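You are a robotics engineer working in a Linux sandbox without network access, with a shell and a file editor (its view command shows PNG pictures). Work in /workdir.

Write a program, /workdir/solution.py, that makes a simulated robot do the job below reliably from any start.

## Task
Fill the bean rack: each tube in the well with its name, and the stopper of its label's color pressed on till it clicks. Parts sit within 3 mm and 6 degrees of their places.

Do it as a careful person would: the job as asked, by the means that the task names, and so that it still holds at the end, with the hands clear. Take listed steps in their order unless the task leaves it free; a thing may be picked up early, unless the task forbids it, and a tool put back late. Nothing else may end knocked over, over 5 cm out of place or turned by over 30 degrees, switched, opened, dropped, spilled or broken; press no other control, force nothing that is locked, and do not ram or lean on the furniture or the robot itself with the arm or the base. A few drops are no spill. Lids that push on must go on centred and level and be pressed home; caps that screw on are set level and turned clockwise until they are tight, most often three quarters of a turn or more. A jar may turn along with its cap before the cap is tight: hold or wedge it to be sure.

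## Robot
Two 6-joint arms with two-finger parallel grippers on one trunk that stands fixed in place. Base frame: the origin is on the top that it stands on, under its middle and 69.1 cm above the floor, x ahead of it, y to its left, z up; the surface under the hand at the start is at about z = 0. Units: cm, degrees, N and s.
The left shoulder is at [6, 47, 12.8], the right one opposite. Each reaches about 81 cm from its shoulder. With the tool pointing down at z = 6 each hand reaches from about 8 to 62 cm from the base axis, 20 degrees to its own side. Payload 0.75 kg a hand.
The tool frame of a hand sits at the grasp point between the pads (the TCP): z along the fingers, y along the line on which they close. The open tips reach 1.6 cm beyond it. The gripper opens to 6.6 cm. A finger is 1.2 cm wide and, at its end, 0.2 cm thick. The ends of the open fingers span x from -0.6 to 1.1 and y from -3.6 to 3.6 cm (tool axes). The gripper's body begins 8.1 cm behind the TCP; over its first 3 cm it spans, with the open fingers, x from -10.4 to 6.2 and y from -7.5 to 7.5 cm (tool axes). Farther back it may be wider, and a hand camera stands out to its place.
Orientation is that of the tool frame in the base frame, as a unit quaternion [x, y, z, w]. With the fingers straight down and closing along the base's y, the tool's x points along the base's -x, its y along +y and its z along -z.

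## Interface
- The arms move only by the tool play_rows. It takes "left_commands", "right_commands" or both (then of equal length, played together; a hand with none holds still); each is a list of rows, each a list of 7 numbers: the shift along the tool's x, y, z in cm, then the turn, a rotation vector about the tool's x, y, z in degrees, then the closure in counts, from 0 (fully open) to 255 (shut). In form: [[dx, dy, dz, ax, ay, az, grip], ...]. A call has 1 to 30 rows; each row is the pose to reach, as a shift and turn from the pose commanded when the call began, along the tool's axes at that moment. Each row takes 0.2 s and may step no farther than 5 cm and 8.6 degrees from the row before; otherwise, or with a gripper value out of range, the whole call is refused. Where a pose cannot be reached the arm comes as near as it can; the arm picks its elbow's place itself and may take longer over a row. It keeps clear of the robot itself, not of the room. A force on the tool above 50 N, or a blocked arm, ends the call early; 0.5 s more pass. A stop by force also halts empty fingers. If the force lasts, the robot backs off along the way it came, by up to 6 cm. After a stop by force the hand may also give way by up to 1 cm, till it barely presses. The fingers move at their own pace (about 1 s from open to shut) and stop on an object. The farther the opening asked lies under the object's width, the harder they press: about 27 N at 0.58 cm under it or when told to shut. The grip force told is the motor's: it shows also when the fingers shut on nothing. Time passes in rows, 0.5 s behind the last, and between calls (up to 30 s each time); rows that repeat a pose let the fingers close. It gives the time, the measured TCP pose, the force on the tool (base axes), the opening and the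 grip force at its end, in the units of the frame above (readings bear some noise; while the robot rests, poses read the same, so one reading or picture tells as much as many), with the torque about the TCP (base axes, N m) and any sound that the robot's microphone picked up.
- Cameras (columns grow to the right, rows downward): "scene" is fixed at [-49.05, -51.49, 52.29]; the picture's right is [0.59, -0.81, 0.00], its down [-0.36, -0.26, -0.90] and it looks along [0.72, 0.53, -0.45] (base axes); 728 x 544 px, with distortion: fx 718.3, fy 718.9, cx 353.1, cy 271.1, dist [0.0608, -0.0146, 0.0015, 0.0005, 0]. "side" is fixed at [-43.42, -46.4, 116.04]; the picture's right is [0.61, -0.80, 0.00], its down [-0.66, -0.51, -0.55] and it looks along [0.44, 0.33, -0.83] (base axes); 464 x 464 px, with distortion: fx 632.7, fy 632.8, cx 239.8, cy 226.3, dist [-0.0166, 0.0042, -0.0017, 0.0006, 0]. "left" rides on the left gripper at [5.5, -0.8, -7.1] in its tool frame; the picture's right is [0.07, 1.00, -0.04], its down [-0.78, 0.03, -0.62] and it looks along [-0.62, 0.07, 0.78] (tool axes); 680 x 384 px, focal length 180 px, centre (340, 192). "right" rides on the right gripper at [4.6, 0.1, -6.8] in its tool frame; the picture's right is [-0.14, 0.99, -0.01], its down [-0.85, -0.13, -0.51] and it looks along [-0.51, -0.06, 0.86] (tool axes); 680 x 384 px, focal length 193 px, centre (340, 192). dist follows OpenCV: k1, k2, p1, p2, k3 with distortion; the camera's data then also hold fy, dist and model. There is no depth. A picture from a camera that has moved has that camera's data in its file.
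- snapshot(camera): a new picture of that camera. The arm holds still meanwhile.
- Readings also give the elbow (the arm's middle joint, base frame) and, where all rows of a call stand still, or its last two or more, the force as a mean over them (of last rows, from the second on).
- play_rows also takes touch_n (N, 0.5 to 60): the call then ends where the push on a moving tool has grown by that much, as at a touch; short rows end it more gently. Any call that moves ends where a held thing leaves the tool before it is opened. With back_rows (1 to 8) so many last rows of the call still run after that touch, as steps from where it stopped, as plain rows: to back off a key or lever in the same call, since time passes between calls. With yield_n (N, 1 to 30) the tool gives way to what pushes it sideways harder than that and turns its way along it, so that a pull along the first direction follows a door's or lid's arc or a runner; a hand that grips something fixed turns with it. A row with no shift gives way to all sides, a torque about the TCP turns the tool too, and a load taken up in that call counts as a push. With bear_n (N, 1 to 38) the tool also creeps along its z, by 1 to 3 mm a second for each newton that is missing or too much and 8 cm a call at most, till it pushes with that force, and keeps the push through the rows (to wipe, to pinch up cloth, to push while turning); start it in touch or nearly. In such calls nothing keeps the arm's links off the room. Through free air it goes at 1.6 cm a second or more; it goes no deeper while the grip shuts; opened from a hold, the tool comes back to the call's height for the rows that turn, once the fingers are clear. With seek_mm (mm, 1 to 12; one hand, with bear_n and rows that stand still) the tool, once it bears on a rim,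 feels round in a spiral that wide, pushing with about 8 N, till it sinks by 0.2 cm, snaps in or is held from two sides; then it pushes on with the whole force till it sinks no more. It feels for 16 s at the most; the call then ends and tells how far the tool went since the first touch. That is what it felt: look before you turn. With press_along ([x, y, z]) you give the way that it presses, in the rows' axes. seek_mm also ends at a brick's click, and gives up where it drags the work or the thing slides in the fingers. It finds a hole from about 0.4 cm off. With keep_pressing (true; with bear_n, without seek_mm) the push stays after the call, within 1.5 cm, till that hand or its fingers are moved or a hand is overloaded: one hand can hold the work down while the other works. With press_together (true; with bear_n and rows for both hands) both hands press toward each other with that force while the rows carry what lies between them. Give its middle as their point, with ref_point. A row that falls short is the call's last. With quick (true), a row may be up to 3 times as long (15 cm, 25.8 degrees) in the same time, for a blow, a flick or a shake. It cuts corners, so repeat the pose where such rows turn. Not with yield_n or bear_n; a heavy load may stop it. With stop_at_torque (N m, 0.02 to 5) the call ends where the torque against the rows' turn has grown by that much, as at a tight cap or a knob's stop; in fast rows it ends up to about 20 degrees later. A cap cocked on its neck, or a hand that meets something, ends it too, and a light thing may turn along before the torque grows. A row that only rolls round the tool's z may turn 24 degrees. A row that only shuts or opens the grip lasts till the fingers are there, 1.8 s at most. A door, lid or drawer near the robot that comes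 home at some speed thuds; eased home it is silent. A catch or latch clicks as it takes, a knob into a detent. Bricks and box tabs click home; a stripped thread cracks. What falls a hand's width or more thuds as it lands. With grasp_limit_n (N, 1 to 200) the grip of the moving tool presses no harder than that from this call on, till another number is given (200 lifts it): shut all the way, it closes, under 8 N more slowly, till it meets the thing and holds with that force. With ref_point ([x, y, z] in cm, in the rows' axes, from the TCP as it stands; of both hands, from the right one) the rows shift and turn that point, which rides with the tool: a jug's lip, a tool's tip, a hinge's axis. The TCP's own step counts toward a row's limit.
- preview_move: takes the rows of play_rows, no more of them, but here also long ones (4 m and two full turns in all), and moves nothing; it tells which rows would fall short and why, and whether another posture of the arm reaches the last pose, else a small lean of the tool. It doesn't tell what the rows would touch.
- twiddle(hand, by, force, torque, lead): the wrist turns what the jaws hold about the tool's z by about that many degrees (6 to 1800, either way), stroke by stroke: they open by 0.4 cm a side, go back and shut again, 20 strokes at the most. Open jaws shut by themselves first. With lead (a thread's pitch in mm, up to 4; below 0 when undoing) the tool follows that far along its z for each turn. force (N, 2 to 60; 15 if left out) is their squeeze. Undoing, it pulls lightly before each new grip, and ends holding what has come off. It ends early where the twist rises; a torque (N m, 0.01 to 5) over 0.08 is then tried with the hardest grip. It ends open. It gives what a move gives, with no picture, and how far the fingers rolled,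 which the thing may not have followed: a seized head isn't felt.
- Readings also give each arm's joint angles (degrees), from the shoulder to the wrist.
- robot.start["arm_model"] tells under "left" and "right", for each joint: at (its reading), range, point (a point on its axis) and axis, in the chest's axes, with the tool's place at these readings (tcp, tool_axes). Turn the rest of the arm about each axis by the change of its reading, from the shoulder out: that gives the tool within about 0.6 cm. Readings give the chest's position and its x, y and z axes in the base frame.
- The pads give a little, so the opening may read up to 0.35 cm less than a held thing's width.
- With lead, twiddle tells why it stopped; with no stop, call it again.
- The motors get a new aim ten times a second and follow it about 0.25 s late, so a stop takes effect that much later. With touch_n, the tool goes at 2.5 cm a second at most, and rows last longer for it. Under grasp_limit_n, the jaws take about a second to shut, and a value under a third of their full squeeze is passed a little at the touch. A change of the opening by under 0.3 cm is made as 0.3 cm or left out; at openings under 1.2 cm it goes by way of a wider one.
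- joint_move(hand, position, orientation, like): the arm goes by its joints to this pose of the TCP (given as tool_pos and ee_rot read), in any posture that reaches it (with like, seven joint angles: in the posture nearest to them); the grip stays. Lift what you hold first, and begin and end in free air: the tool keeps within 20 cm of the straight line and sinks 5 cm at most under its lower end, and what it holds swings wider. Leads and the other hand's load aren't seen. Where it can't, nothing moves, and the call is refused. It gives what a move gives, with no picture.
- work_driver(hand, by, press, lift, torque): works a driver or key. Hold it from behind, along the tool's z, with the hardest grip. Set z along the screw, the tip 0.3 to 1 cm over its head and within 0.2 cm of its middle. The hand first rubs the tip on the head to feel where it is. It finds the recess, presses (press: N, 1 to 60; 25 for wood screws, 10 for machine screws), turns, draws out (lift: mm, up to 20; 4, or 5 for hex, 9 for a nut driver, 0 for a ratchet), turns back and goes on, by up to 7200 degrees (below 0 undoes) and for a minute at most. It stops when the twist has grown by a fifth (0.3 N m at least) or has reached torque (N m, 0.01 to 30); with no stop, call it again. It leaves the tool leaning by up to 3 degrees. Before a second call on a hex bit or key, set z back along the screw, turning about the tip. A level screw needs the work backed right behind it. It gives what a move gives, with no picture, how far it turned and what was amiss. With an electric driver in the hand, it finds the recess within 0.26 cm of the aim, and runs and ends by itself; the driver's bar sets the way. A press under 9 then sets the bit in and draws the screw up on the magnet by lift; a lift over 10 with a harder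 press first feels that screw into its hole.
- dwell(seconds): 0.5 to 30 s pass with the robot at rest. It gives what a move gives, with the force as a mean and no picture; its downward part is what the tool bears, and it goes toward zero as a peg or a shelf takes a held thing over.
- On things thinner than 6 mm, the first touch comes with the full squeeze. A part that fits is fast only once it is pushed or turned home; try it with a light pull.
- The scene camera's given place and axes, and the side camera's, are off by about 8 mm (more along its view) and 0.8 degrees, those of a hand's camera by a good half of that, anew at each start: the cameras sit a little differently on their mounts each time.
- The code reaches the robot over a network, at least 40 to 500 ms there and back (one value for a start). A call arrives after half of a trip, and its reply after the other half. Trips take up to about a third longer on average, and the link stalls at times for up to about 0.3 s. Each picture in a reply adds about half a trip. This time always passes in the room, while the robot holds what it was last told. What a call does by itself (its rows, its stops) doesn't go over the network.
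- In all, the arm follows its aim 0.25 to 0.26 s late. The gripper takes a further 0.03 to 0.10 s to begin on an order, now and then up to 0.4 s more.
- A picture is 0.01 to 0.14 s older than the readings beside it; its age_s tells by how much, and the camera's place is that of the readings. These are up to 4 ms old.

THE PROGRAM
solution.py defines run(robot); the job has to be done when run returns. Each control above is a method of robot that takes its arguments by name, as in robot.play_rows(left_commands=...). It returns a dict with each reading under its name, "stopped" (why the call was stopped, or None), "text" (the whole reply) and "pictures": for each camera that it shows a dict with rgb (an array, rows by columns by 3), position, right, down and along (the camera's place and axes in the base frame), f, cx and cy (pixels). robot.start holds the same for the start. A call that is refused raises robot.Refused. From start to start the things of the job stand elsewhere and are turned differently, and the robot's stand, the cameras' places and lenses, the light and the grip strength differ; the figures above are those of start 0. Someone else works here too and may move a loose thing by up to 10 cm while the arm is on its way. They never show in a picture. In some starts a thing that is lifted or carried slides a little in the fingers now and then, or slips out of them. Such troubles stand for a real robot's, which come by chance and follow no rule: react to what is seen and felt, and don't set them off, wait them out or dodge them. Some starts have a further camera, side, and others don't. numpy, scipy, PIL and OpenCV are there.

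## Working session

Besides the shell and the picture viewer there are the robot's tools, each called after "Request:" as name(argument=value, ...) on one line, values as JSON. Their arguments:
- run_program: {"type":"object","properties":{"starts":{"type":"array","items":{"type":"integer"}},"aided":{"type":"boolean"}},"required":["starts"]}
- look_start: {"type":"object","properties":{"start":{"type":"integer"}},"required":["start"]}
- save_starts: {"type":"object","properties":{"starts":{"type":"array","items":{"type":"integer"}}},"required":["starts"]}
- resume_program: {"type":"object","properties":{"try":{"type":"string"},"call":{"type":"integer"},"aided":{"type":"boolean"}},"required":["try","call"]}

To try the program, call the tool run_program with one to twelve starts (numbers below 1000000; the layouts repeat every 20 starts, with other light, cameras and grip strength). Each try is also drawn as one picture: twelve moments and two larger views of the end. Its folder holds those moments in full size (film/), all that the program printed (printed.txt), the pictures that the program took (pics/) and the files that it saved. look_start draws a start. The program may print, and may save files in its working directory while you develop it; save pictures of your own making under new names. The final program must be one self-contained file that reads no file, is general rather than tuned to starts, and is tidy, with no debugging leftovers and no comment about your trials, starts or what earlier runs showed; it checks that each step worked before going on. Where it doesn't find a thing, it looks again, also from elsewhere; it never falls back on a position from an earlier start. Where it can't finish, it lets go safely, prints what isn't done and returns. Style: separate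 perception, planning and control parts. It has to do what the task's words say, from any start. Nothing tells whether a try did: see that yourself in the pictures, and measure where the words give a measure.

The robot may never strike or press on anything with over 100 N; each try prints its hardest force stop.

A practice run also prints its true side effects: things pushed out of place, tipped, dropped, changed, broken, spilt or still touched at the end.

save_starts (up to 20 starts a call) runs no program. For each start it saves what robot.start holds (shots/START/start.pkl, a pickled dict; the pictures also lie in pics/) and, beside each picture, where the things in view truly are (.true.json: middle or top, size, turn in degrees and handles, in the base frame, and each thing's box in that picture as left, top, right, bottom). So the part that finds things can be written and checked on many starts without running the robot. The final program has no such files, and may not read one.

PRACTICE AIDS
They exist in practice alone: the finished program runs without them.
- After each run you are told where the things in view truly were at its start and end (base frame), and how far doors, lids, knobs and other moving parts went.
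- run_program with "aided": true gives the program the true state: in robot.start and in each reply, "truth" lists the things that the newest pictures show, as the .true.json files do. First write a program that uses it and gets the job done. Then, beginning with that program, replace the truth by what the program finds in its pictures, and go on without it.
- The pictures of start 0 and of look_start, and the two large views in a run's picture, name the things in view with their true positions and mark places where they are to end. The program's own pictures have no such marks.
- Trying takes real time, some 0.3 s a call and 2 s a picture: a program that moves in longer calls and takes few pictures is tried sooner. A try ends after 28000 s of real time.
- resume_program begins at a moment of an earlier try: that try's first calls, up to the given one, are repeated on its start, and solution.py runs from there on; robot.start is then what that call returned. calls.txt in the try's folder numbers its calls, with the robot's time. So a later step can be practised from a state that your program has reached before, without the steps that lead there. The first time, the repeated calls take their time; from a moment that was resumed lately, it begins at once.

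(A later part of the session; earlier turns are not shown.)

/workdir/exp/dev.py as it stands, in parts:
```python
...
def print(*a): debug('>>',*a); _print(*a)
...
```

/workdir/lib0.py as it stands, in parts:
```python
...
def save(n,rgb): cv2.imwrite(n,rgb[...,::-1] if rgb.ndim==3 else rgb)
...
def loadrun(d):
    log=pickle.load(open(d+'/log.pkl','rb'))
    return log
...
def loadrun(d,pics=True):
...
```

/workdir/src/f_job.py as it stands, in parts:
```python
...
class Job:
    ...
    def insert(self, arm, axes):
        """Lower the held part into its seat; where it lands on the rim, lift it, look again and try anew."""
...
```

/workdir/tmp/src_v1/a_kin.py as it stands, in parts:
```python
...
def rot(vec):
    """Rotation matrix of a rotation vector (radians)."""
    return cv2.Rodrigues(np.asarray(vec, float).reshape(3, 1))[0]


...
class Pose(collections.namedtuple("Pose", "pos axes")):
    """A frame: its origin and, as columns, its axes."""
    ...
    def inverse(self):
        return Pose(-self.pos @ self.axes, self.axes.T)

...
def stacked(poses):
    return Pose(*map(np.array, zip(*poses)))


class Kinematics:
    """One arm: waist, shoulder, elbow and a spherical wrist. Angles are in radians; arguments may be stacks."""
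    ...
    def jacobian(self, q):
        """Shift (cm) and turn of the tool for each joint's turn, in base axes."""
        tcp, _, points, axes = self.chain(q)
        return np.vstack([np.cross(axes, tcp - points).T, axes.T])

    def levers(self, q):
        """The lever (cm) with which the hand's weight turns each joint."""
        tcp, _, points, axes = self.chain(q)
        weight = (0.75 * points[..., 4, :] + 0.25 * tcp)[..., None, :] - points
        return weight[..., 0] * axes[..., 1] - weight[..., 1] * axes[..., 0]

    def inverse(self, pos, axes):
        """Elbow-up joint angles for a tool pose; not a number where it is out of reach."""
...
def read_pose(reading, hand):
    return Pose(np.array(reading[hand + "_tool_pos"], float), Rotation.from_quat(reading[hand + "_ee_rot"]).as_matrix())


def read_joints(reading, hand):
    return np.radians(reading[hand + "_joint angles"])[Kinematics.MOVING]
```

Request:
run_program(starts=[1,2,5,7,8,9,10,11,12,13,14,15], aided=true)

```text
start 1: the program ran to its end; ended at 626 s after 400 calls; force stops 0; side effects: none; picture: runs/010_start1/film.png
truly, at the start (base frame, cm): peru bean tube middle [29.6, -29.1, 4.1], turned -157.0 degrees; kenya bean tube middle [37.3, 22.1, 4.1], turned 113.0 degrees; decaf bean tube middle [46.8, -18.2, 4.1], turned -76.0 degrees; java bean tube middle [42.4, 8.1, 4.1], turned -119.0 degrees; green stopper middle [30.7, 19.3, 1.0], turned 121.0 degrees; red stopper middle [26.4, -20.4, 1.0], turned -108.0 degrees; yellow stopper middle [6.6, 15.0, 1.0], turned 34.0 degrees; blue stopper middle [19.0, -5.8, 1.0], turned 86.0 degrees; dish soap middle [44.1, -5.7, 11.1], turned 39.0 degrees; bean rack middle [29.0, -1.6, 1.4], turned -95.0 degrees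; scrap tray middle [34.3, 41.1, 0.9], turned -50.0 degrees
truly, at the end (base frame, cm): peru bean tube middle [31.1, 7.0, 4.7], turned -114.0 degrees; kenya bean tube middle [30.5, 1.1, 4.7], turned 14.0 degrees; decaf bean tube middle [30.1, -4.5, 4.7], turned -23.0 degrees; java bean tube middle [29.6, -10.5, 4.7], turned -126.0 degrees; green stopper middle [31.1, 7.0, 9.3], turned 22.0 degrees; red stopper middle [30.5, 1.1, 9.3], turned -113.0 degrees; yellow stopper middle [30.1, -4.5, 9.3], turned 43.0 degrees; blue stopper middle [29.6, -10.5, 9.3], turned 4.0 degrees; scrap tray middle [34.3, 41.1, 0.9], turned -50.0 degrees; red seal middle [25.0, 51.9, 0.7], turned 127.0 degrees; cracked seal middle [43.2, 51.8, 0.7], turned 100.0 degrees; drip nozzle middle [29.0, -67.5, 2.8], turned 117.0 degrees; valve block middle [29.0, -67.5, 1.0], turned -63.0 degrees; tap leaflet middle [56.7, 65.3, 13.3], turned -90.0 degrees
Setback: the left hand is held back.
Setback: the yellow tube does not go into the rack.
The bean rack is filled.

start 2: the program ran to its end; ended at 259 s after 130 calls; force stops 0; side effects: none; picture: runs/010_start2/film.png
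truly, at the start (base frame, cm): kenya bean tube middle [50.2, -9.3, 3.5], turned 13.0 degrees; java bean tube middle [36.4, -0.7, 3.5], turned -106.0 degrees; decaf bean tube middle [23.2, 31.3, 3.5], turned -158.0 degrees; peru bean tube middle [8.4, -2.4, 3.5], turned -87.0 degrees; red stopper middle [31.5, -32.2, 0.5], turned -53.0 degrees; blue stopper middle [15.4, 16.5, 0.5], turned 136.0 degrees; yellow stopper middle [21.4, -22.8, 0.5], turned -144.0 degrees; green stopper middle [13.1, -8.4, 0.5], turned 89.0 degrees; dish soap middle [57.3, -22.2, 10.7], turned 172.0 degrees; bean rack middle [26.6, -1.3, 0.9], turned -90.0 degrees; white pail middle [44.8, 21.6, 7.2], turned -82.0 degrees; coffee tin middle [60.3, 3.6, 4.4], turned -41.0 degrees; scrap tray middle [32.0, 42.8, 0.6], turned -63.0 degrees
truly, at the end (base frame, cm): kenya bean tube middle [32.9, -23.0, 3.5], turned -167.0 degrees; java bean tube middle [36.4, -0.7, 3.5], turned -106.0 degrees; decaf bean tube middle [23.2, 31.3, 3.5], turned -158.0 degrees; peru bean tube middle [8.4, -2.4, 3.5], turned -87.0 degrees; red stopper middle [31.5, -32.2, 0.5], turned -53.0 degrees; blue stopper middle [15.4, 16.5, 0.5], turned 136.0 degrees; yellow stopper middle [21.4, -22.8, 0.5], turned -144.0 degrees; green stopper middle [13.1, -8.4, 0.5], turned 89.0 degrees; dish soap middle [57.3, -22.2, 10.7], turned 172.0 degrees; bean rack middle [26.6, -1.3, 0.9], turned -90.0 degrees; scrap tray middle [32.0, 42.8, 0.6], turned -63.0 degrees; red seal middle [20.0, 51.5, 0.4], turned 77.0 degrees; cracked seal middle [35.8, 57.9, 0.4], turned 55.0 degrees; white pail middle [44.8, 21.6, 7.2], turned -82.0 degrees; tap leaflet middle [47.7, 64.4, 12.5], turned -84.0 degrees; coffee tin middle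 [60.3, 3.6, 4.4], turned -41.0 degrees
Setback: the left hand is held back.
Setback: the red tube does not go into the rack.
Setback: the right hand finds no free way.
Setback: the right hand finds no free way.
Setback: the right hand finds no free way.
Setback: the red tube is not where it was.
Not done: blue tube, yellow tube, red tube, green tube, blue stopper, yellow stopper, red stopper, green stopper

start 5: the program ran to its end; ended at 530 s after 360 calls; force stops 0; side effects: none; picture: runs/010_start5/film.png
truly, at the start (base frame, cm): decaf bean tube middle [25.9, 15.6, 3.9], turned -15.0 degrees; java bean tube middle [51.6, -6.2, 3.9], turned -62.0 degrees; kenya bean tube middle [34.1, -19.3, 3.9], turned -52.0 degrees; peru bean tube middle [57.2, -28.7, 3.9], turned 68.0 degrees; yellow stopper middle [41.7, -19.2, 0.4], turned -110.0 degrees; blue stopper middle [52.1, 23.2, 0.4], turned 53.0 degrees; red stopper middle [19.3, -1.3, 0.4], turned 50.0 degrees; green stopper middle [28.2, 8.6, 0.4], turned -151.0 degrees; steel pitcher middle [18.8, -28.1, 5.8], turned -108.0 degrees; bean rack middle [39.7, 1.5, 0.8], turned -76.0 degrees; white pail middle [46.3, -46.3, 6.9], turned -159.0 degrees; scrap tray middle [32.2, 40.3, 0.2], turned -39.0 degrees
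truly, at the end (base frame, cm): decaf bean tube middle [38.9, 10.5, 4.5], turned -36.0 degrees; java bean tube middle [40.3, 4.7, 4.5], turned -9.0 degrees; kenya bean tube middle [41.8, -1.0, 4.5], turned -164.0 degrees; peru bean tube middle [43.2, -6.7, 4.5], turned 123.0 degrees; yellow stopper middle [38.9, 10.5, 9.7], turned -25.0 degrees; blue stopper middle [40.3, 4.7, 9.7], turned -1.0 degrees; red stopper middle [41.8, -1.0, 9.7], turned 55.0 degrees; green stopper middle [43.2, -6.7, 9.7], turned 137.0 degrees; steel pitcher middle [18.8, -28.1, 5.8], turned -108.0 degrees; white pail middle [46.3, -46.3, 6.9], turned -159.0 degrees; scrap tray middle [32.2, 40.3, 0.2], turned -39.0 degrees; red seal middle [26.4, 60.0, -0.1], turned 97.0 degrees; cracked seal middle [34.6, 58.1, -0.1], turned 132.0 degrees; drip nozzle middle [52.8, -66.9, 6.9], turned 111.0 degrees; slotted board middle [27.6, -76.2, 4.5], turned -85.0 degrees; valve block middle [52.8, -66.9, 5.2], turned -69.0 degrees
Setback: the right hand is held back.
The bean rack is filled.

start 7: the program ran to its end; ended at 584 s after 389 calls; force stops 0; side effects: none; picture: runs/010_start7/film.png
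truly, at the start (base frame, cm): peru bean tube middle [34.1, 23.7, 3.7], turned 80.0 degrees; decaf bean tube middle [41.1, 4.8, 3.7], turned 36.0 degrees; kenya bean tube middle [45.7, -18.1, 3.7], turned -156.0 degrees; java bean tube middle [15.5, -30.5, 3.7], turned 82.0 degrees; green stopper middle [19.9, -19.0, 0.4], turned -76.0 degrees; yellow stopper middle [34.3, 11.6, 0.4], turned 130.0 degrees; red stopper middle [43.9, -5.8, 0.4], turned 129.0 degrees; blue stopper middle [18.9, 4.6, 0.4], turned 64.0 degrees; bean rack middle [30.9, -9.0, 0.8], turned -94.0 degrees; scrap tray middle [39.4, 33.2, 0.2], turned -108.0 degrees; dish soap middle [63.8, -2.3, 10.4], turned 22.0 degrees; white pail middle [40.6, -44.3, 7.0], turned 68.0 degrees; red seal middle [35.1, 46.1, 0.0], turned 64.0 degrees
truly, at the end (base frame, cm): peru bean tube middle [33.1, 0.3, 4.3], turned 135.0 degrees; decaf bean tube middle [32.7, -6.0, 4.3], turned -23.0 degrees; kenya bean tube middle [32.2, -12.3, 4.3], turned -108.0 degrees; java bean tube middle [31.8, -18.6, 4.3], turned 71.0 degrees; green stopper middle [33.1, 0.3, 9.3], turned -19.0 degrees; yellow stopper middle [32.7, -6.0, 9.3], turned 118.0 degrees; red stopper middle [32.2, -12.3, 9.3], turned 165.0 degrees; blue stopper middle [31.8, -18.6, 9.3], turned 66.0 degrees; white pail middle [40.6, -44.3, 7.0], turned 68.0 degrees; red seal middle [35.1, 46.1, 0.0], turned 64.0 degrees; scrap tray middle [39.4, 33.2, 0.2], turned -108.0 degrees; cracked seal middle [42.0, 50.4, 0.0], turned 124.0 degrees; tap leaflet middle [61.0, 53.8, 12.3], turned -91.0 degrees
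Setback: the yellow tube does not go into the rack.
Setback: the left hand is held back.
The bean rack is filled.

start 8: the program ran to its end; ended at 567 s after 293 calls; force stops 0; side effects: none; picture: runs/010_start8/film.png
truly, at the start (base frame, cm): kenya bean tube middle [50.5, -30.8, 3.5], turned 46.0 degrees; java bean tube middle [20.0, -5.2, 3.5], turned -39.0 degrees; decaf bean tube middle [35.9, 21.9, 3.5], turned -41.0 degrees; peru bean tube middle [26.8, -23.8, 3.5], turned -126.0 degrees; red stopper middle [41.3, -5.6, 0.4], turned 51.0 degrees; blue stopper middle [26.8, -37.8, 0.4], turned 163.0 degrees; yellow stopper middle [17.4, 14.6, 0.4], turned 86.0 degrees; green stopper middle [31.9, 29.0, 0.4], turned -59.0 degrees; coffee tin middle [40.0, -20.9, 4.3], turned -117.0 degrees; bean rack middle [30.5, -3.3, 0.8], turned -86.0 degrees; dish soap middle [61.9, -20.5, 10.5], turned 7.0 degrees; scrap tray middle [30.9, 42.0, 0.4], turned -116.0 degrees; cracked seal middle [30.3, 51.6, 0.2], turned 138.0 degrees
truly, at the end (base frame, cm): kenya bean tube middle [25.5, 12.3, 4.1], turned 133.0 degrees; java bean tube middle [27.8, 7.3, 4.1], turned -21.0 degrees; decaf bean tube middle [30.2, 2.1, 4.1], turned -61.0 degrees; peru bean tube middle [40.6, 11.5, 0.9], turned 7.0 degrees; red stopper middle [42.7, -4.8, 0.4], turned 29.0 degrees; blue stopper middle [26.8, -37.8, 0.4], turned 163.0 degrees; yellow stopper middle [17.4, 14.6, 0.4], turned 86.0 degrees; green stopper middle [15.7, 5.5, 0.4], turned 130.0 degrees; scrap tray middle [30.9, 42.0, 0.4], turned -116.0 degrees; coffee tin middle [40.5, -22.2, 4.3], turned -120.0 degrees; tap leaflet middle [51.6, 66.4, 13.2], turned -96.0 degrees;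 drip nozzle middle [30.8, -74.3, 4.5], turned 134.0 degrees; valve block middle [30.8, -74.3, 2.9], turned -46.0 degrees
Setback: the left hand is held back.
Setback: the left hand is held back.
Setback: a move was refused: row 1 steps farther than a row can; nothing moved.
Setback: the left hand is held back.
Setback: the green tube is not where it was.
Not done: blue tube, yellow tube, red tube, green tube, blue stopper, yellow stopper, red stopper, green stopper

start 9: the program ran to its end; ended at 435 s after 304 calls; force stops 0; side effects: none; picture: runs/010_start9/film.png
truly, at the start (base frame, cm): decaf bean tube middle [33.2, -28.7, 3.7], turned -122.0 degrees; kenya bean tube middle [38.7, 6.7, 3.7], turned -178.0 degrees; peru bean tube middle [40.8, 29.6, 3.7], turned -149.0 degrees; java bean tube middle [20.5, 24.7, 3.7], turned -137.0 degrees; yellow stopper middle [7.2, 16.6, 0.4], turned 92.0 degrees; red stopper middle [43.0, 0.8, 0.4], turned -29.0 degrees; green stopper middle [15.9, 8.9, 0.4], turned -4.0 degrees; blue stopper middle [41.2, -19.9, 0.4], turned 27.0 degrees; bean rack middle [30.1, 1.8, 0.8], turned -87.0 degrees; coffee tin middle [59.9, -23.1, 4.2], turned 39.0 degrees
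truly, at the end (base frame, cm): decaf bean tube middle [30.9, 10.8, 4.3], turned -121.0 degrees; kenya bean tube middle [31.3, 4.9, 4.3], turned 101.0 degrees; peru bean tube middle [31.7, -1.1, 4.3], turned 146.0 degrees; java bean tube middle [32.0, -7.0, 4.3], turned -147.0 degrees; yellow stopper middle [30.9, 10.8, 9.1], turned 124.0 degrees; red stopper middle [31.3, 4.9, 9.1], turned -21.0 degrees; green stopper middle [31.7, -1.1, 9.1], turned -21.0 degrees; blue stopper middle [32.0, -7.0, 9.1], turned 44.0 degrees; scrap tray middle [33.9, 54.2, 0.3], turned -149.0 degrees; drip nozzle middle [34.3, -63.6, 3.2], turned 101.0 degrees; valve block middle [34.3, -63.6, 1.4], turned -79.0 degrees; red seal middle [26.4, 64.7, 0.0], turned 40.0 degrees; cracked seal middle [38.6, 62.6, 0.0], turned 126.0 degrees; white drip cone middle [33.4, -70.5, 1.1], turned 90.0 degrees; narrow board middle [18.4, -73.0, 0.7], turned -90.0 degrees
The bean rack is filled.

start 10: the program ran to its end; ended at 188 s after 106 calls; force stops 0; side effects: none; picture: runs/010_start10/film.png
truly, at the start (base frame, cm): java bean tube middle [36.8, -19.2, 3.8], turned 127.0 degrees; kenya bean tube middle [19.6, -37.9, 3.8], turned 7.0 degrees; peru bean tube middle [46.3, 14.5, 3.8], turned 83.0 degrees; decaf bean tube middle [21.4, 2.7, 3.8], turned -71.0 degrees; blue stopper middle [24.7, 14.4, 0.6], turned -130.0 degrees; red stopper middle [44.6, -21.4, 0.6], turned -107.0 degrees; green stopper middle [25.9, 30.4, 0.6], turned -153.0 degrees; yellow stopper middle [21.0, -17.7, 0.6], turned 165.0 degrees; dish soap middle [52.5, 27.4, 10.7], turned -159.0 degrees; bean rack middle [35.9, -0.7, 1.0], turned -96.0 degrees; scrap tray middle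 [44.8, 45.9, 0.5], turned -77.0 degrees; coffee tin middle [27.7, -27.9, 4.4], turned 25.0 degrees; cracked seal middle [51.3, 55.8, 0.3], turned 116.0 degrees; white pail middle [62.4, 2.7, 7.2], turned -177.0 degrees; red seal middle [34.9, 60.4, 0.3], turned 81.0 degrees
truly, at the end (base frame, cm): java bean tube middle [38.2, 8.1, 4.4], turned -95.0 degrees; kenya bean tube middle [20.7, -1.4, 1.2], turned 162.0 degrees; peru bean tube middle [46.3, 14.5, 3.8], turned 83.0 degrees; decaf bean tube middle [36.2, -9.7, 4.4], turned -92.0 degrees; blue stopper middle [24.7, 14.4, 0.6], turned -130.0 degrees; red stopper middle [44.6, -21.4, 0.6], turned -107.0 degrees; green stopper middle [25.9, 30.4, 0.6], turned -153.0 degrees; yellow stopper middle [21.0, -17.7, 0.6], turned 165.0 degrees; bean rack middle [35.9, -0.7, 1.0], turned -96.0 degrees; coffee tin middle [27.7, -27.9, 4.4], turned 25.0 degrees; scrap tray middle [44.8, 45.9, 0.5], turned -77.0 degrees; red seal middle [34.9, 60.4, 0.3], turned 81.0 degrees; dish soap middle [52.5, 27.4, 10.7], turned -159.0 degrees; white pail middle [62.4, 2.7, 7.2], turned -177.0 degrees; cracked seal middle [51.3, 55.8, 0.3], turned 116.0 degrees
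Setback: the right hand cannot reach that far.
Setback: the right hand finds no free way.
Setback: the right hand finds no free way.
Setback: the right hand finds no free way.
Setback: the right hand finds no free way.
Setback: the red tube is not where it was.
Not done: red tube, green tube, blue stopper, yellow stopper, red stopper, green stopper

start 11: the program ran to its end; ended at 551 s after 325 calls; force stops 0; side effects: none; picture: runs/010_start11/film.png
truly, at the start (base frame, cm): decaf bean tube middle [40.4, -5.3, 4.3], turned -135.0 degrees; java bean tube middle [29.4, -15.1, 4.3], turned -7.0 degrees; peru bean tube middle [35.8, 31.5, 4.3], turned -171.0 degrees; kenya bean tube middle [41.8, 12.4, 4.3], turned 42.0 degrees; yellow stopper middle [39.1, -29.3, 1.0], turned 102.0 degrees; blue stopper middle [43.0, 27.1, 1.0], turned -130.0 degrees; green stopper middle [15.8, 8.6, 1.0], turned 93.0 degrees; red stopper middle [21.5, -6.3, 1.0], turned -30.0 degrees; bean rack middle [31.9, 9.7, 1.4], turned -86.0 degrees; coffee tin middle [51.8, -30.3, 4.8], turned -140.0 degrees; white pail middle [60.1, 38.5, 7.6], turned 31.0 degrees
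truly, at the end (base frame, cm): decaf bean tube middle [32.6, 18.4, 4.9], turned -156.0 degrees; java bean tube middle [33.0, 12.8, 4.9], turned 25.0 degrees; peru bean tube middle [33.4, 7.0, 4.9], turned 131.0 degrees; kenya bean tube middle [33.9, 1.2, 4.9], turned 12.0 degrees; yellow stopper middle [32.6, 18.4, 9.9], turned 157.0 degrees; blue stopper middle [33.0, 12.8, 9.9], turned 177.0 degrees; green stopper middle [33.4, 7.0, 9.9], turned 84.0 degrees; red stopper middle [33.9, 1.2, 9.9], turned 6.0 degrees; drip nozzle middle [26.9, -57.2, 4.3], turned 50.0 degrees; valve block middle [26.9, -57.2, 2.7], turned -130.0 degrees; scrap tray middle [36.0, 51.4, 0.8], turned -77.0 degrees; red seal middle [25.1, 63.6, 0.7], turned 107.0 degrees; coffee tin middle [51.8, -30.3, 4.8], turned -140.0 degrees; cracked seal middle [32.4, 64.9, 0.7], turned 94.0 degrees; narrow board middle [18.8, -67.9, 2.1], turned -94.0 degrees; white drip cone middle [30.5, -71.4, 2.5], turned 96.0 degrees
The bean rack is filled.

start 12: the program ran to its end; ended at 529 s after 307 calls; force stops 0; side effects: none; picture: runs/010_start12/film.png
truly, at the start (base frame, cm): kenya bean tube middle [30.0, 22.8, 3.6], turned -108.0 degrees; peru bean tube middle [17.1, -21.7, 3.6], turned 28.0 degrees; java bean tube middle [22.6, 1.0, 3.6], turned -103.0 degrees; decaf bean tube middle [15.4, -1.2, 3.6], turned -11.0 degrees; red stopper middle [44.5, -6.4, 0.4], turned -152.0 degrees; green stopper middle [17.3, 8.4, 0.4], turned -156.0 degrees; blue stopper middle [46.1, -31.2, 0.4], turned 104.0 degrees; yellow stopper middle [42.9, -15.9, 0.4], turned -20.0 degrees; bean rack middle [33.2, -1.6, 0.8], turned -93.0 degrees; dish soap middle [62.0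, 3.8, 10.0], turned 119.0 degrees; scrap tray middle [28.2, 34.5, 0.2], turned -102.0 degrees; white pail middle [63.3, -22.2, 6.7], turned -110.0 degrees; cracked seal middle [40.0, 45.6, 0.0], turned 98.0 degrees
truly, at the end (base frame, cm): kenya bean tube middle [35.0, 6.7, 4.3], turned -117.0 degrees; peru bean tube middle [11.5, -17.8, 3.6], turned 39.0 degrees; java bean tube middle [34.4, -4.4, 4.3], turned -87.0 degrees; decaf bean tube middle [34.1, -10.1, 4.3], turned -10.0 degrees; red stopper middle [44.5, -6.4, 0.4], turned -152.0 degrees; green stopper middle [17.3, 8.4, 0.4], turned -156.0 degrees; blue stopper middle [34.4, -4.4, 9.2], turned -119.0 degrees; yellow stopper middle [34.1, -10.1, 9.3], turned -11.0 degrees; scrap tray middle [28.2, 34.5, 0.2], turned -102.0 degrees; cracked seal middle [40.0, 45.6, 0.0], turned 98.0 degrees; red seal middle [25.7, 55.6, 0.0], turned 119.0 degrees; drip nozzle middle [39.3, -67.3, 7.2], turned 48.0 degrees; valve block middle [39.3, -67.3, 5.5], turned -132.0 degrees; ball lever middle [38.4, 71.6, 3.4], turned -29.0 degrees; white drip cone middle [44.9, -73.1, 5.3], turned 89.0 degrees; pin block middle [38.4, 71.6, 0.5], turned -29.0 degrees
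Setback: the right hand is held back.
Setback: the right hand is held back.
Setback: the right hand is held back.
Setback: the right hand is held back.
Setback: a move was refused: row 1 steps farther than a row can; nothing moved.
Not done: green tube, yellow stopper, red stopper, green stopper

start 13: the program ran to its end; ended at 393 s after 273 calls; force stops 0; side effects: none; picture: runs/010_start13/film.png
truly, at the start (base frame, cm): kenya bean tube middle [38.8, 12.6, 3.9], turned 151.0 degrees; peru bean tube middle [46.5, 6.2, 3.9], turned 152.0 degrees; decaf bean tube middle [51.5, -12.6, 3.9], turned 166.0 degrees; java bean tube middle [11.2, -29.9, 3.9], turned -57.0 degrees; red stopper middle [17.9, -14.7, 0.6], turned 17.0 degrees; green stopper middle [44.5, -27.8, 0.6], turned -16.0 degrees; yellow stopper middle [24.4, -12.9, 0.6], turned 76.0 degrees; blue stopper middle [25.2, 12.6, 0.6], turned -78.0 degrees; bean rack middle [36.0, -14.5, 1.0], turned -93.0 degrees; scrap tray middle [37.8, 27.5, 0.5], turned -52.0 degrees; coffee tin middle [63.0, -0.2, 4.4], turned 117.0 degrees; red seal middle [31.1, 38.7, 0.4], turned 72.0 degrees
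truly, at the end (base frame, cm): kenya bean tube middle [38.0, -5.4, 4.5], turned 119.0 degrees; peru bean tube middle [37.7, -11.5, 4.5], turned 132.0 degrees; decaf bean tube middle [37.2, -17.6, 4.5], turned -143.0 degrees; java bean tube middle [36.9, -23.9, 4.5], turned -95.0 degrees; red stopper middle [38.0, -5.4, 9.4], turned 29.0 degrees; green stopper middle [37.7, -11.5, 9.4], turned 65.0 degrees; yellow stopper middle [37.2, -17.6, 9.4], turned 133.0 degrees; blue stopper middle [36.9, -23.9, 9.4], turned -69.0 degrees; red seal middle [31.1, 38.7, 0.4], turned 72.0 degrees; scrap tray middle [37.8, 27.5, 0.5], turned -52.0 degrees; cracked seal middle [51.6, 41.2, 0.4], turned 101.0 degrees; bean rack middle [36.0, -14.5, 1.0], turned -93.0 degrees; ball lever middle [47.3, 69.0, 4.4], turned -95.0 degrees; drip nozzle middle [30.9, -77.7, 6.3], turned 86.0 degrees
The bean rack is filled.

start 14: the program ran to its end; ended at 406 s after 292 calls; force stops 0; side effects: none; picture: runs/010_start14/film.png
truly, at the start (base frame, cm): decaf bean tube middle [38.5, 8.5, 3.6], turned 104.0 degrees; kenya bean tube middle [40.4, 27.6, 3.6], turned -130.0 degrees; java bean tube middle [21.0, 28.9, 3.6], turned -34.0 degrees; peru bean tube middle [37.6, -34.2, 3.6], turned 176.0 degrees; yellow stopper middle [14.7, 8.7, 0.4], turned -137.0 degrees; red stopper middle [32.2, 17.2, 0.4], turned -76.0 degrees; blue stopper middle [12.3, -4.5, 0.4], turned 147.0 degrees; green stopper middle [39.6, -7.9, 0.4], turned -80.0 degrees; bean rack middle [29.1, -2.0, 0.8], turned -90.0 degrees; white pail middle [52.2, -22.5, 7.0], turned -9.0 degrees; scrap tray middle [27.3, 41.2, 0.3], turned -155.0 degrees; cracked seal middle [39.3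, 47.7, 0.1], turned 38.0 degrees; red seal middle [32.0, 50.6, 0.1], turned 109.0 degrees
truly, at the end (base frame, cm): decaf bean tube middle [30.5, 7.0, 4.2], turned 51.0 degrees; kenya bean tube middle [30.6, 0.9, 4.2], turned -178.0 degrees; java bean tube middle [30.5, -5.0, 4.2], turned -18.0 degrees; peru bean tube middle [30.5, -10.9, 4.2], turned -136.0 degrees; yellow stopper middle [30.5, 7.0, 9.1], turned -148.0 degrees; red stopper middle [30.6, 0.9, 9.1], turned 121.0 degrees; blue stopper middle [30.5, -5.0, 9.1], turned -115.0 degrees; green stopper middle [30.5, -10.9, 9.1], turned -30.0 degrees; scrap tray middle [27.3, 41.2, 0.3], turned -155.0 degrees; red seal middle [32.0, 50.6, 0.1], turned 109.0 degrees; cracked seal middle [39.3, 47.7, 0.1], turned 38.0 degrees; white pail middle [52.2, -22.5, 7.0], turned -9.0 degrees; drip nozzle middle [20.7, -67.6, -0.2], turned 89.0 degrees; tap leaflet middle [57.4, 60.7, 12.0], turned -86.0 degrees; valve block middle [20.7, -67.6, -1.9], turned -91.0 degrees
The bean rack is filled.

start 15: the program ran to its end; ended at 461 s after 302 calls; force stops 0; side effects: none; picture: runs/010_start15/film.png
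truly, at the start (base frame, cm): kenya bean tube middle [13.9, -13.5, 3.7], turned 60.0 degrees; java bean tube middle [38.3, 11.6, 3.7], turned 16.0 degrees; peru bean tube middle [13.4, 1.4, 3.7], turned 124.0 degrees; decaf bean tube middle [30.5, 16.7, 3.7], turned 179.0 degrees; red stopper middle [37.8, -12.8, 0.6], turned -61.0 degrees; blue stopper middle [33.3, 2.6, 0.6], turned 168.0 degrees; green stopper middle [19.0, 18.8, 0.6], turned -121.0 degrees; yellow stopper middle [37.8, -37.4, 0.6], turned 33.0 degrees; coffee tin middle [23.6, -33.6, 4.5], turned 123.0 degrees; bean rack middle [25.2, -11.5, 1.0], turned -89.0 degrees; steel pitcher middle [53.4, 26.8, 6.2], turned 75.0 degrees; coffee tin middle [46.2, -48.3, 4.5], turned 134.0 degrees; scrap tray middle [31.0, 37.3, 0.5], turned -59.0 degrees
truly, at the end (base frame, cm): kenya bean tube middle [26.4, -2.9, 4.3], turned 48.0 degrees; java bean tube middle [26.5, -8.6, 4.3], turned -21.0 degrees; peru bean tube middle [26.6, -14.3, 4.3], turned 116.0 degrees; decaf bean tube middle [26.5, -20.0, 4.3], turned -77.0 degrees; red stopper middle [26.4, -2.9, 9.0], turned 31.0 degrees; blue stopper middle [26.5, -8.6, 9.0], turned -174.0 degrees; green stopper middle [26.6, -14.3, 9.0], turned -128.0 degrees; yellow stopper middle [26.5, -20.0, 9.0], turned 23.0 degrees; coffee tin middle [23.6, -33.6, 4.5], turned 123.0 degrees; cracked seal middle [26.2, 47.1, 0.3], turned 53.0 degrees; scrap tray middle [31.0, 37.3, 0.5], turned -59.0 degrees; coffee tin middle [46.2, -48.3, 4.5], turned 134.0 degrees; tap leaflet middle [52.7, 61.6, 13.4], turned -91.0 degrees; steel pitcher middle [53.4, 26.8, 6.2], turned 75.0 degrees; ball lever middle [30.2, 72.8, 4.1], turned -107.0 degrees; bean rack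 middle [25.2, -11.5, 1.0], turned -89.0 degrees
Setback: the left hand is held back.
The bean rack is filled.
```

```bash
cd /workdir; for s in 1 2 5 7 15; do echo == $s; grep -E -B2 "cost|unload|>> Set" runs/010_start$s/debug.txt | grep -v -E "find|labels|^--" | awk '/Setback/{last=NR} {a[NR]=$0} END{for(i=1;i<=last;i++) if(a[i] ~ /cost|unload|Setback/ || a[i+1] ~ /Setback/|| a[i+2] ~ /Setback/) print a[i]}' | cut -c1-130; done
```

```text
== 1
blue tube left cost 1.4 lean 20 None t 52.0
   look 39 tube 38/45 [ 0.29  0.12 -0.15] tilt 1|1 
   look 42 rack 22/22 [ 0.16  0.16 -0.11] tube 44/47 [ 0.19  0.21 -0.13] tilt 0|1 
>> Setback: the left hand is held back.
unload blue tube 0.8992108572074012 None
red tube left cost 0.2 lean 0 None t 149.2
yellow tube right cost 0.9 lean 0 None t 187.5
   look 159 rack 32/34 [ 0.17  0.2  -0.15] tube 34/42 [ 0.17  0.17 -0.11] tilt 0|0 
   in [-0.04  0.1   0.86] [-0.8  1.3  8.2]
>> Setback: the yellow tube does not go into the rack.
== 2
blue tube left cost 0.3 lean 10 None t 55.9
   look 31 
   look 33 tube 49/56 [ 0.26  0.4  -0.04] tilt 0|0 
>> Setback: the left hand is held back.
red tube right cost 3.9 lean 30 None t 140.7
   look 117 rack 24/24 [ 0.25  0.29 -0.16] tube 32/56 [ 1.37  2.31 -1.49] tilt 1|21 
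   in [0.36 0.49 1.83] [14.9 -2.   6.6]
>> Setback: the red tube does not go into the rack.
unload red tube 9.098216249988988 [ 32.   -22.    -0.75]
   left? red tube [0.] [1.] False
   look 130 tube 0/0 [-0.9  1.  -0.1] tilt 0|0 gone red tube
>> Setback: the red tube is not where it was.
== 5
blue tube right cost 1.5 lean 20 None t 49.4
   slide? (32, 46) (33, 47) [ 0.07  0.02 -0.12]
   look 42 rack 55/56 [ 0.38  0.1  -0.01] tube 32/46 [0.42 0.06 0.08] tilt 0|1 
>> Setback: the right hand is held back.
== 7
blue tube right cost 0.0 lean 0 None t 50.3
red tube right cost 0.2 lean 0 None t 94.3
yellow tube left cost 1.0 lean 20 None t 125.2
   look 132 rack 42/43 [ 0.01  0.27 -0.12] tube 37/44 [-0.04  0.41 -0.02] tilt 1|0 
   in [ 0.13 -0.02  0.89] [ 6.5 -8.6  7.6]
>> Setback: the yellow tube does not go into the rack.
unload yellow tube 8.002299871791744 [12.   24.   -0.93]
yellow tube left cost 1.0 lean 10 None t 245.2
   look 171 tube 41/42 [-0.27  0.19 -0.02] tilt 1|0 
   look 174 rack 43/50 [ 0.02  0.26 -0.06] tube 42/43 [ 0.01  0.33 -0.01] tilt 0|1 
>> Setback: the left hand is held back.
== 15
yellow tube right cost 4.7 lean 40 None t 50.4
red tube right cost 0.0 lean 0 None t 99.3
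green tube right cost 0.2 lean 0 None t 131.5
blue tube left cost 1.3 lean 20 None t 162.8
   slide? (33, 45) (34, 44) [-0.07 -0.03  0.07]
   look 117 rack 52/56 [0.36 0.1  0.02] tube 34/45 [0.29 0.13 0.07] tilt 0|0 
>> Setback: the left hand is held back.
```

```bash
cd /workdir && export OPENBLAS_NUM_THREADS=1 && cat > exp/mv.py <<'P'
import sys; sys.path.insert(0,'/workdir')
from lib0 import *
from a_kin import *
np.set_printoptions(precision=2,suppress=True,linewidth=200)
def moves(d):
    log=loadrun('runs/'+d,False); last=log[0][2]
    for i,(n,k,r) in enumerate(log):
        if n=='play_rows' and 'refused' not in r:
            h='left' if 'left_commands' in k else 'right'; yield i,h,np.array(k[h+'_commands']),k,last,r
        if 'left_opening' in r: last=r
if __name__=='__main__':
  for a in sys.argv[1:]:
    d,lo,hi=a.split(':'); print(d)
    for i,h,rows,k,last,r in moves(d):
        if int(lo)<=i<=int(hi):
            p0,p1=read_pose(last,h),read_pose(r,h); c=p0.axes@rows[-1,:3]
            print(i,h[0],len(rows),'T' if 'touch_n' in k else '','pos',p1.pos,'cmd',c,'miss',p1.pos-p0.pos-c,'F',np.round(r[h+'_ft_force']),'q',np.degrees(read_joints(r,h)).round(),r[h+'_opening'],(r['stopped'] or '')[:90],r.get('heard') or '')
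P
python exp/mv.py 010_start1:40:44 010_start2:32:35 010_start5:41:44 010_start15:116:119 010_start7:172:177| tr -s ' '
```

```text
010_start1
40 l 24 pos [30.11 -9.6 15.61] cmd [-12.77 -18.28 6.19] miss [ 0.24 -0.02 1.43] F [-7. 20. -7.] q [67. 46. 34. -0. 82. -4.] 3.26 
43 l 8 pos [29.92 -9.5 9.62] cmd [ 0. 0.23 -4.8 ] miss [-0.19 -0.13 -1.19] F [ 8. -20. 0.] q [67. 45. 48. 0. 70. -4.] 3.26 
44 l 30 pos [33.68 38.24 37.18] cmd [ 3.97 47.26 27.85] miss [-0.21 0.48 -0.29] F [-0. 0. -6.] q [ 18. -19. 83. -0. 98. -0.] 3.26 
010_start2
32 l 4 pos [36.63 -0.91 10.65] cmd [-0.28 -0.25 -3.33] miss [ 0.31 0.21 -0.16] F [ 8. -14. 2.] q [60. 40. 54. -6. 77. 33.] 6.6 
34 l 7 pos [36.43 -1.18 7.46] cmd [-0.26 -0.1 -4.51] miss [ 0.06 -0.17 1.32] F [ 2. -1. 4.] q [60. 40. 59. -7. 71. 34.] 6.6 
35 l 25 pos [27.13 41.67 31.9 ] cmd [-8.86 42.87 24.99] miss [-0.44 -0.02 -0.55] F [-6. -0. -7.] q [ 15. -24. 96. -1. 108. -0.] 6.6 
010_start5
43 r 8 pos [40.34 4.92 10.36] cmd [-0.31 -0.12 -4.65] miss [ 0.04 0.07 -1.28] F [13. 18. 1.] q [57. 45. 47. -1. 68. 1.] 3.31 
44 r 27 pos [ 33.76 -38.46 37.26] cmd [ -6.1 -42.74 27.08] miss [-0.48 -0.64 -0.18] F [-0. 1. -5.] q [ 18. -21. 85. -1. 95. 3.] 3.31 
010_start15
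118 l 7 pos [26.46 -9.07 11.16] cmd [-0.3 -0.04 -4.45] miss [ 0.07 -0.07 1.64] F [ 2. -2. 3.] q [ 69. 38. 58. 2. 64. -19.] 3.18 
119 l 30 pos [34.21 37.99 36.72] cmd [ 7.41 47.24 26.72] miss [ 0.34 -0.18 -1.16] F [-1. -0. -6.] q [ 21. -20. 86. -5. 94. 3.] 3.18 
010_start7
172 l 28 pos [32.14 -6.54 15.64] cmd [ 20.75 -28.96 5.38] miss [ 0.05 -0.22 1.06] F [-6. 10. -2.] q [ 61. 48. 30. 8. 90. -31.] 3.56 
175 l 7 pos [32.32 -7.02 10.36] cmd [ 0.13 -0.35 -3.75] miss [ 0.05 -0.13 -1.53] F [ 10. -20. 2.] q [ 61. 48. 39. 9. 82. -32.] 3.56 
176 l 28 pos [34.2 37.84 37.62] cmd [ 1.88 44.11 27.58] miss [ 0. 0.75 -0.32] F [ 1. -2. -5.] q [ 16. -14. 76. 4. 105. 2.] 3.56 
177 r 14 pos [40.48 -9.72 30.52] cmd [13.88 33.16 -1.27] miss [-0.14 -0.21 -0.67] F [ -8. -11. -9.] q [50. 17. 55. -7. 86. 9.] 6.59 
```

```bash
cd /workdir && export OPENBLAS_NUM_THREADS=1 && cat > exp/fr.py <<'P'
import sys; sys.path.insert(0,'/workdir/exp')
from mv import *
def data(d,hand):
    log=loadrun('runs/'+d,False); st=log[0][2]; K=Kinematics(st['arm_model'][hand],np.array([0,0,12.8]))
    p=read_pose(st,hand); C=Pose(p.pos,np.round(p.axes)); calls=[]
    for i,h,rows,k,last,r in moves(d):
        if h!=hand: continue
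        if r['stopped']: break
        P=[C@Pose(x[:3],rot(np.radians(x[3:6]))) for x in rows]; C=P[-1]
        calls.append((i,stacked(P),K.inverse(*read_pose(r,h)),np.array(r[h+'_ft_force']),np.array(r[h+'_torque']),r[h+'_opening'],'touch_n' in k or len(rows) in(2,4) and read_pose(r,h).pos[2]<12))
    def ev(s): return np.array([c[2]-K.inverse(c[1].pos[-1]+s,c[1].axes[-1]) for c in calls])
    free=~np.array([c[6] for c in calls]); Q=np.array([c[2] for c in calls]); L=K.levers(Q)
    x=optimize.least_squares(lambda x:np.nan_to_num((ev(x[:3])-L*np.r_[0,x[3:5],0,x[5],0]*1e-4)[free][:,:3]).ravel(),np.zeros(6)).x
    return K,[(c[0],K.inverse(c[1].pos+x[:3],c[1].axes))+c[2:] for c in calls],x
if __name__=='__main__':
    im=np.full((6*160,5*250,3),255,np.uint8)
    for r,(d,h) in enumerate([('010_start1','left'),('010_start5','right'),('010_start15','right'),('010_start9','left'),('010_start13','right'),('010_start14','left')]):
        K,calls,x=data(d,h); print(d,h,len(calls),x); prev=calls[0][1][0]; s=np.zeros(6)
        for i,qc,q,F,T,o,contact in calls:
            for a in qc: s=np.clip(s+(a-prev)/0.01,-1,1); prev=a
            if contact: continue
            e=np.degrees(q-qc[-1]); L=K.levers(q)
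            for j in range(5):
                cv2.circle(im,(int(j*250+10+abs(L[j if j in(2,4) else 1])*4),int(r*160+80-e[j]*30)),2,(255,0,0) if s[j]>.9 else (0,0,255) if s[j]<-.9 else (0,170,0),-1)
        im[r*160]=0; im[r*160+80,::3]=0; im[r*160+50,::9]=0; im[r*160+110,::9]=0
    im[:,::250]=0; save('tmp/g.png',im)
P
python exp/fr.py
```

```text
010_start1 left 105 [0.   0.16 0.89 4.34 2.3  0.  ]
010_start5 right 81 [-0.05 -0.07  0.75  4.28  3.43  0.  ]
010_start15 right 117 [-0.05 -0.07  0.76  4.23  3.62  0.  ]
010_start9 left 109 [-0.03  0.08  0.72  4.2   2.64  0.  ]
010_start13 right 127 [-0.02 -0.07  0.6   3.92  2.72  0.  ]
010_start14 left 114 [-0.09  0.11  0.72  4.95  3.7   0.  ]
```

View /workdir/tmp/g.png

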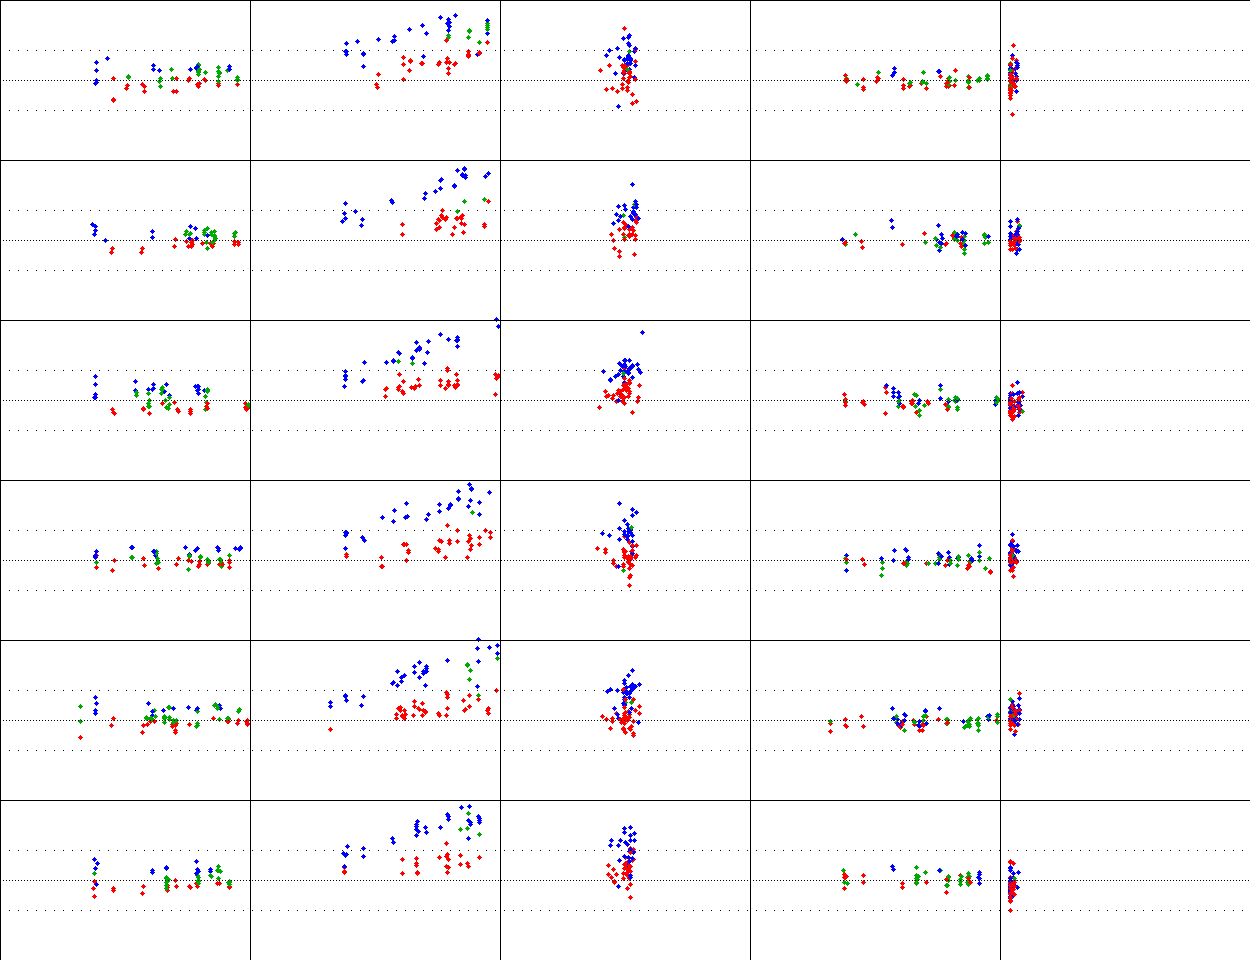

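```bash
cd /workdir && export OPENBLAS_NUM_THREADS=1 && cat > tmp/d4.py <<'P'
import sys; sys.path.insert(0,'/workdir/exp')
from fr import *
im=np.full((4*240,6*200,3),255,np.uint8)
for r,(d,h) in enumerate([('010_start1','left'),('010_start5','right'),('010_start15','right'),('010_start13','right')]):
    K,calls,x=data(d,h); E=[];X=[];TT=[];SS=[];prev=calls[0][1][0]; s=np.zeros(6);DQ=[];CT=[]
    for i,qc,q,F,T,o,contact in calls:
        DQ.append(abs(qc[-1]-prev).max())
        for a in qc: s=np.clip(s+(a-prev)/0.015,-1,1); prev=a
        E.append(np.degrees(q-qc[-1])); X.append(K.levers(q)); TT.append(K.jacobian(q).T@np.r_[F/100,T]); SS.append(s); CT.append(contact)
    E,X,TT,SS,DQ,CT=map(np.array,(E,X,TT,SS,DQ,CT)); print(d,h)
    for j in range(6):
        A=np.c_[np.ones(len(E)),X[:,j],TT[:,j]]; c=np.linalg.lstsq(A,E[:,j],rcond=None)[0]; res=E[:,j]-A@c; sm=DQ[1:]<0.03
        m=(abs(SS[:,j])>.99)&~CT; B=np.c_[np.ones(m.sum()),X[m,j],SS[m,j],SS[m,j]*abs(X[m,j])*(j==1)]; c2=np.linalg.lstsq(B,TT[m,j],rcond=None)[0]
        print(' ',j,(c*[1,100,1]),'res %.2f diff small %.2f large %.2f'%(res.std(),np.diff(res)[sm].std(),np.diff(res)[~sm].std()),'tau',c2*[1,100,1,100],(TT[m,j]-B@c2).std().round(2))
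        if j in(1,2,4):
            y0=r*240+40+80*[1,2,4].index(j); pts=np.c_[np.arange(len(res))*9,y0-res*40].astype(int); cv2.polylines(im,[pts],False,(0,0,0))
            for p,dq in zip(pts,DQ): cv2.circle(im,p,2,(255,0,0) if dq>.03 else (0,0,255) if dq>1e-5 else (0,200,0),-1)
save('tmp/g.png',im[:480])
P
python tmp/d4.py | tr -s ' '
```

```text
010_start1 left
 0 [0.09 0. 0.38] res 0.23 diff small 0.20 large 0.28 tau [ 0.16 0. -0.34 0. ] 0.31
 1 [0.31 1.52 0.2 ] res 0.53 diff small 0.43 large 0.77 tau [-1.64 4.66 -1.68 3.48] 1.26
 2 [-0.29 2.23 0.1 ] res 0.48 diff small 0.40 large 0.78 tau [ 2.1 -5.92 -2.34 0. ] 1.22
 3 [-0. 10.57 0.24] res 0.17 diff small 0.16 large 0.22 tau [-0.07 -3.37 0.08 0. ] 0.14
 4 [ 0.02 11.88 0.05] res 0.33 diff small 0.33 large 0.49 tau [-0.13 17.99 0.44 0. ] 1.91
 5 [-0.24 -0. 1.7 ] res 0.21 diff small 0.23 large 0.30 tau [-0. 0. -0.09 0. ] 0.04
010_start5 right
 0 [0.06 0. 0.23] res 0.20 diff small 0.14 large 0.30 tau [ 0.18 0. -0.31 0. ] 0.32
 1 [0.43 1.25 0.22] res 0.47 diff small 0.33 large 0.78 tau [-0.88 3.29 0.62 -3.48] 1.39
 2 [-0.94 4.79 0.13] res 0.38 diff small 0.21 large 0.56 tau [ 1.75 -4.99 -2.16 0. ] 1.1
 3 [ 0.05 16.62 -0.07] res 0.17 diff small 0.21 large 0.25 tau [ -0.07 -13.01 -0.03 0. ] 0.2
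 4 [0.04 6.62 0.04] res 0.26 diff small 0.18 large 0.33 tau [-0.16 13.29 0.08 0. ] 1.62
 5 [-0.18 0. 2.27] res 0.22 diff small 0.31 large 0.31 tau [ 0. -0. -0.07 0. ] 0.04
010_start15 right
 0 [0.03 0. 0.44] res 0.23 diff small 0.20 large 0.29 tau [ 0.06 0. -0.32 0. ] 0.43
 1 [0.39 1.37 0.22] res 0.44 diff small 0.29 large 0.72 tau [-0.8 2.92 0.61 -3.2 ] 1.17
 2 [-1.2 5.84 0.18] res 0.35 diff small 0.28 large 0.55 tau [-0.09 1.1 -1.79 0. ] 1.12
 3 [-0.03 8.14 0.34] res 0.21 diff small 0.18 large 0.25 tau [-0.01 -7.61 0.02 0. ] 0.19
 4 [-0.07 1.78 0.05] res 0.30 diff small 0.25 large 0.38 tau [-0.11 18.41 -0.07 0. ] 1.46
 5 [-0.12 0. 2.36] res 0.29 diff small 0.27 large 0.34 tau [ 0.01 -0. -0.09 0. ] 0.04
010_start13 right
 0 [0.09 0. 0.39] res 0.22 diff small 0.20 large 0.27 tau [ 0.15 0. -0.43 0. ] 0.35
 1 [-0.29 2.61 0.22] res 0.50 diff small 0.35 large 0.76 tau [-1.21 4.28 -0.12 -2. ] 1.42
 2 [-1.08 5.07 0.14] res 0.39 diff small 0.39 large 0.50 tau [ 2.66 -8.67 -2.21 0. ] 1.12
 3 [-0.01 4.81 0.1 ] res 0.22 diff small 0.20 large 0.24 tau [-0.01 12.23 0.12 0. ] 0.15
 4 [0.13 3.03 0.03] res 0.26 diff small 0.28 large 0.34 tau [-0.15 9.17 0.35 0. ] 1.56
 5 [-0.23 -0. 2.48] res 0.27 diff small 0.27 large 0.35 tau [ 0. -0. -0.08 0. ] 0.04
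```

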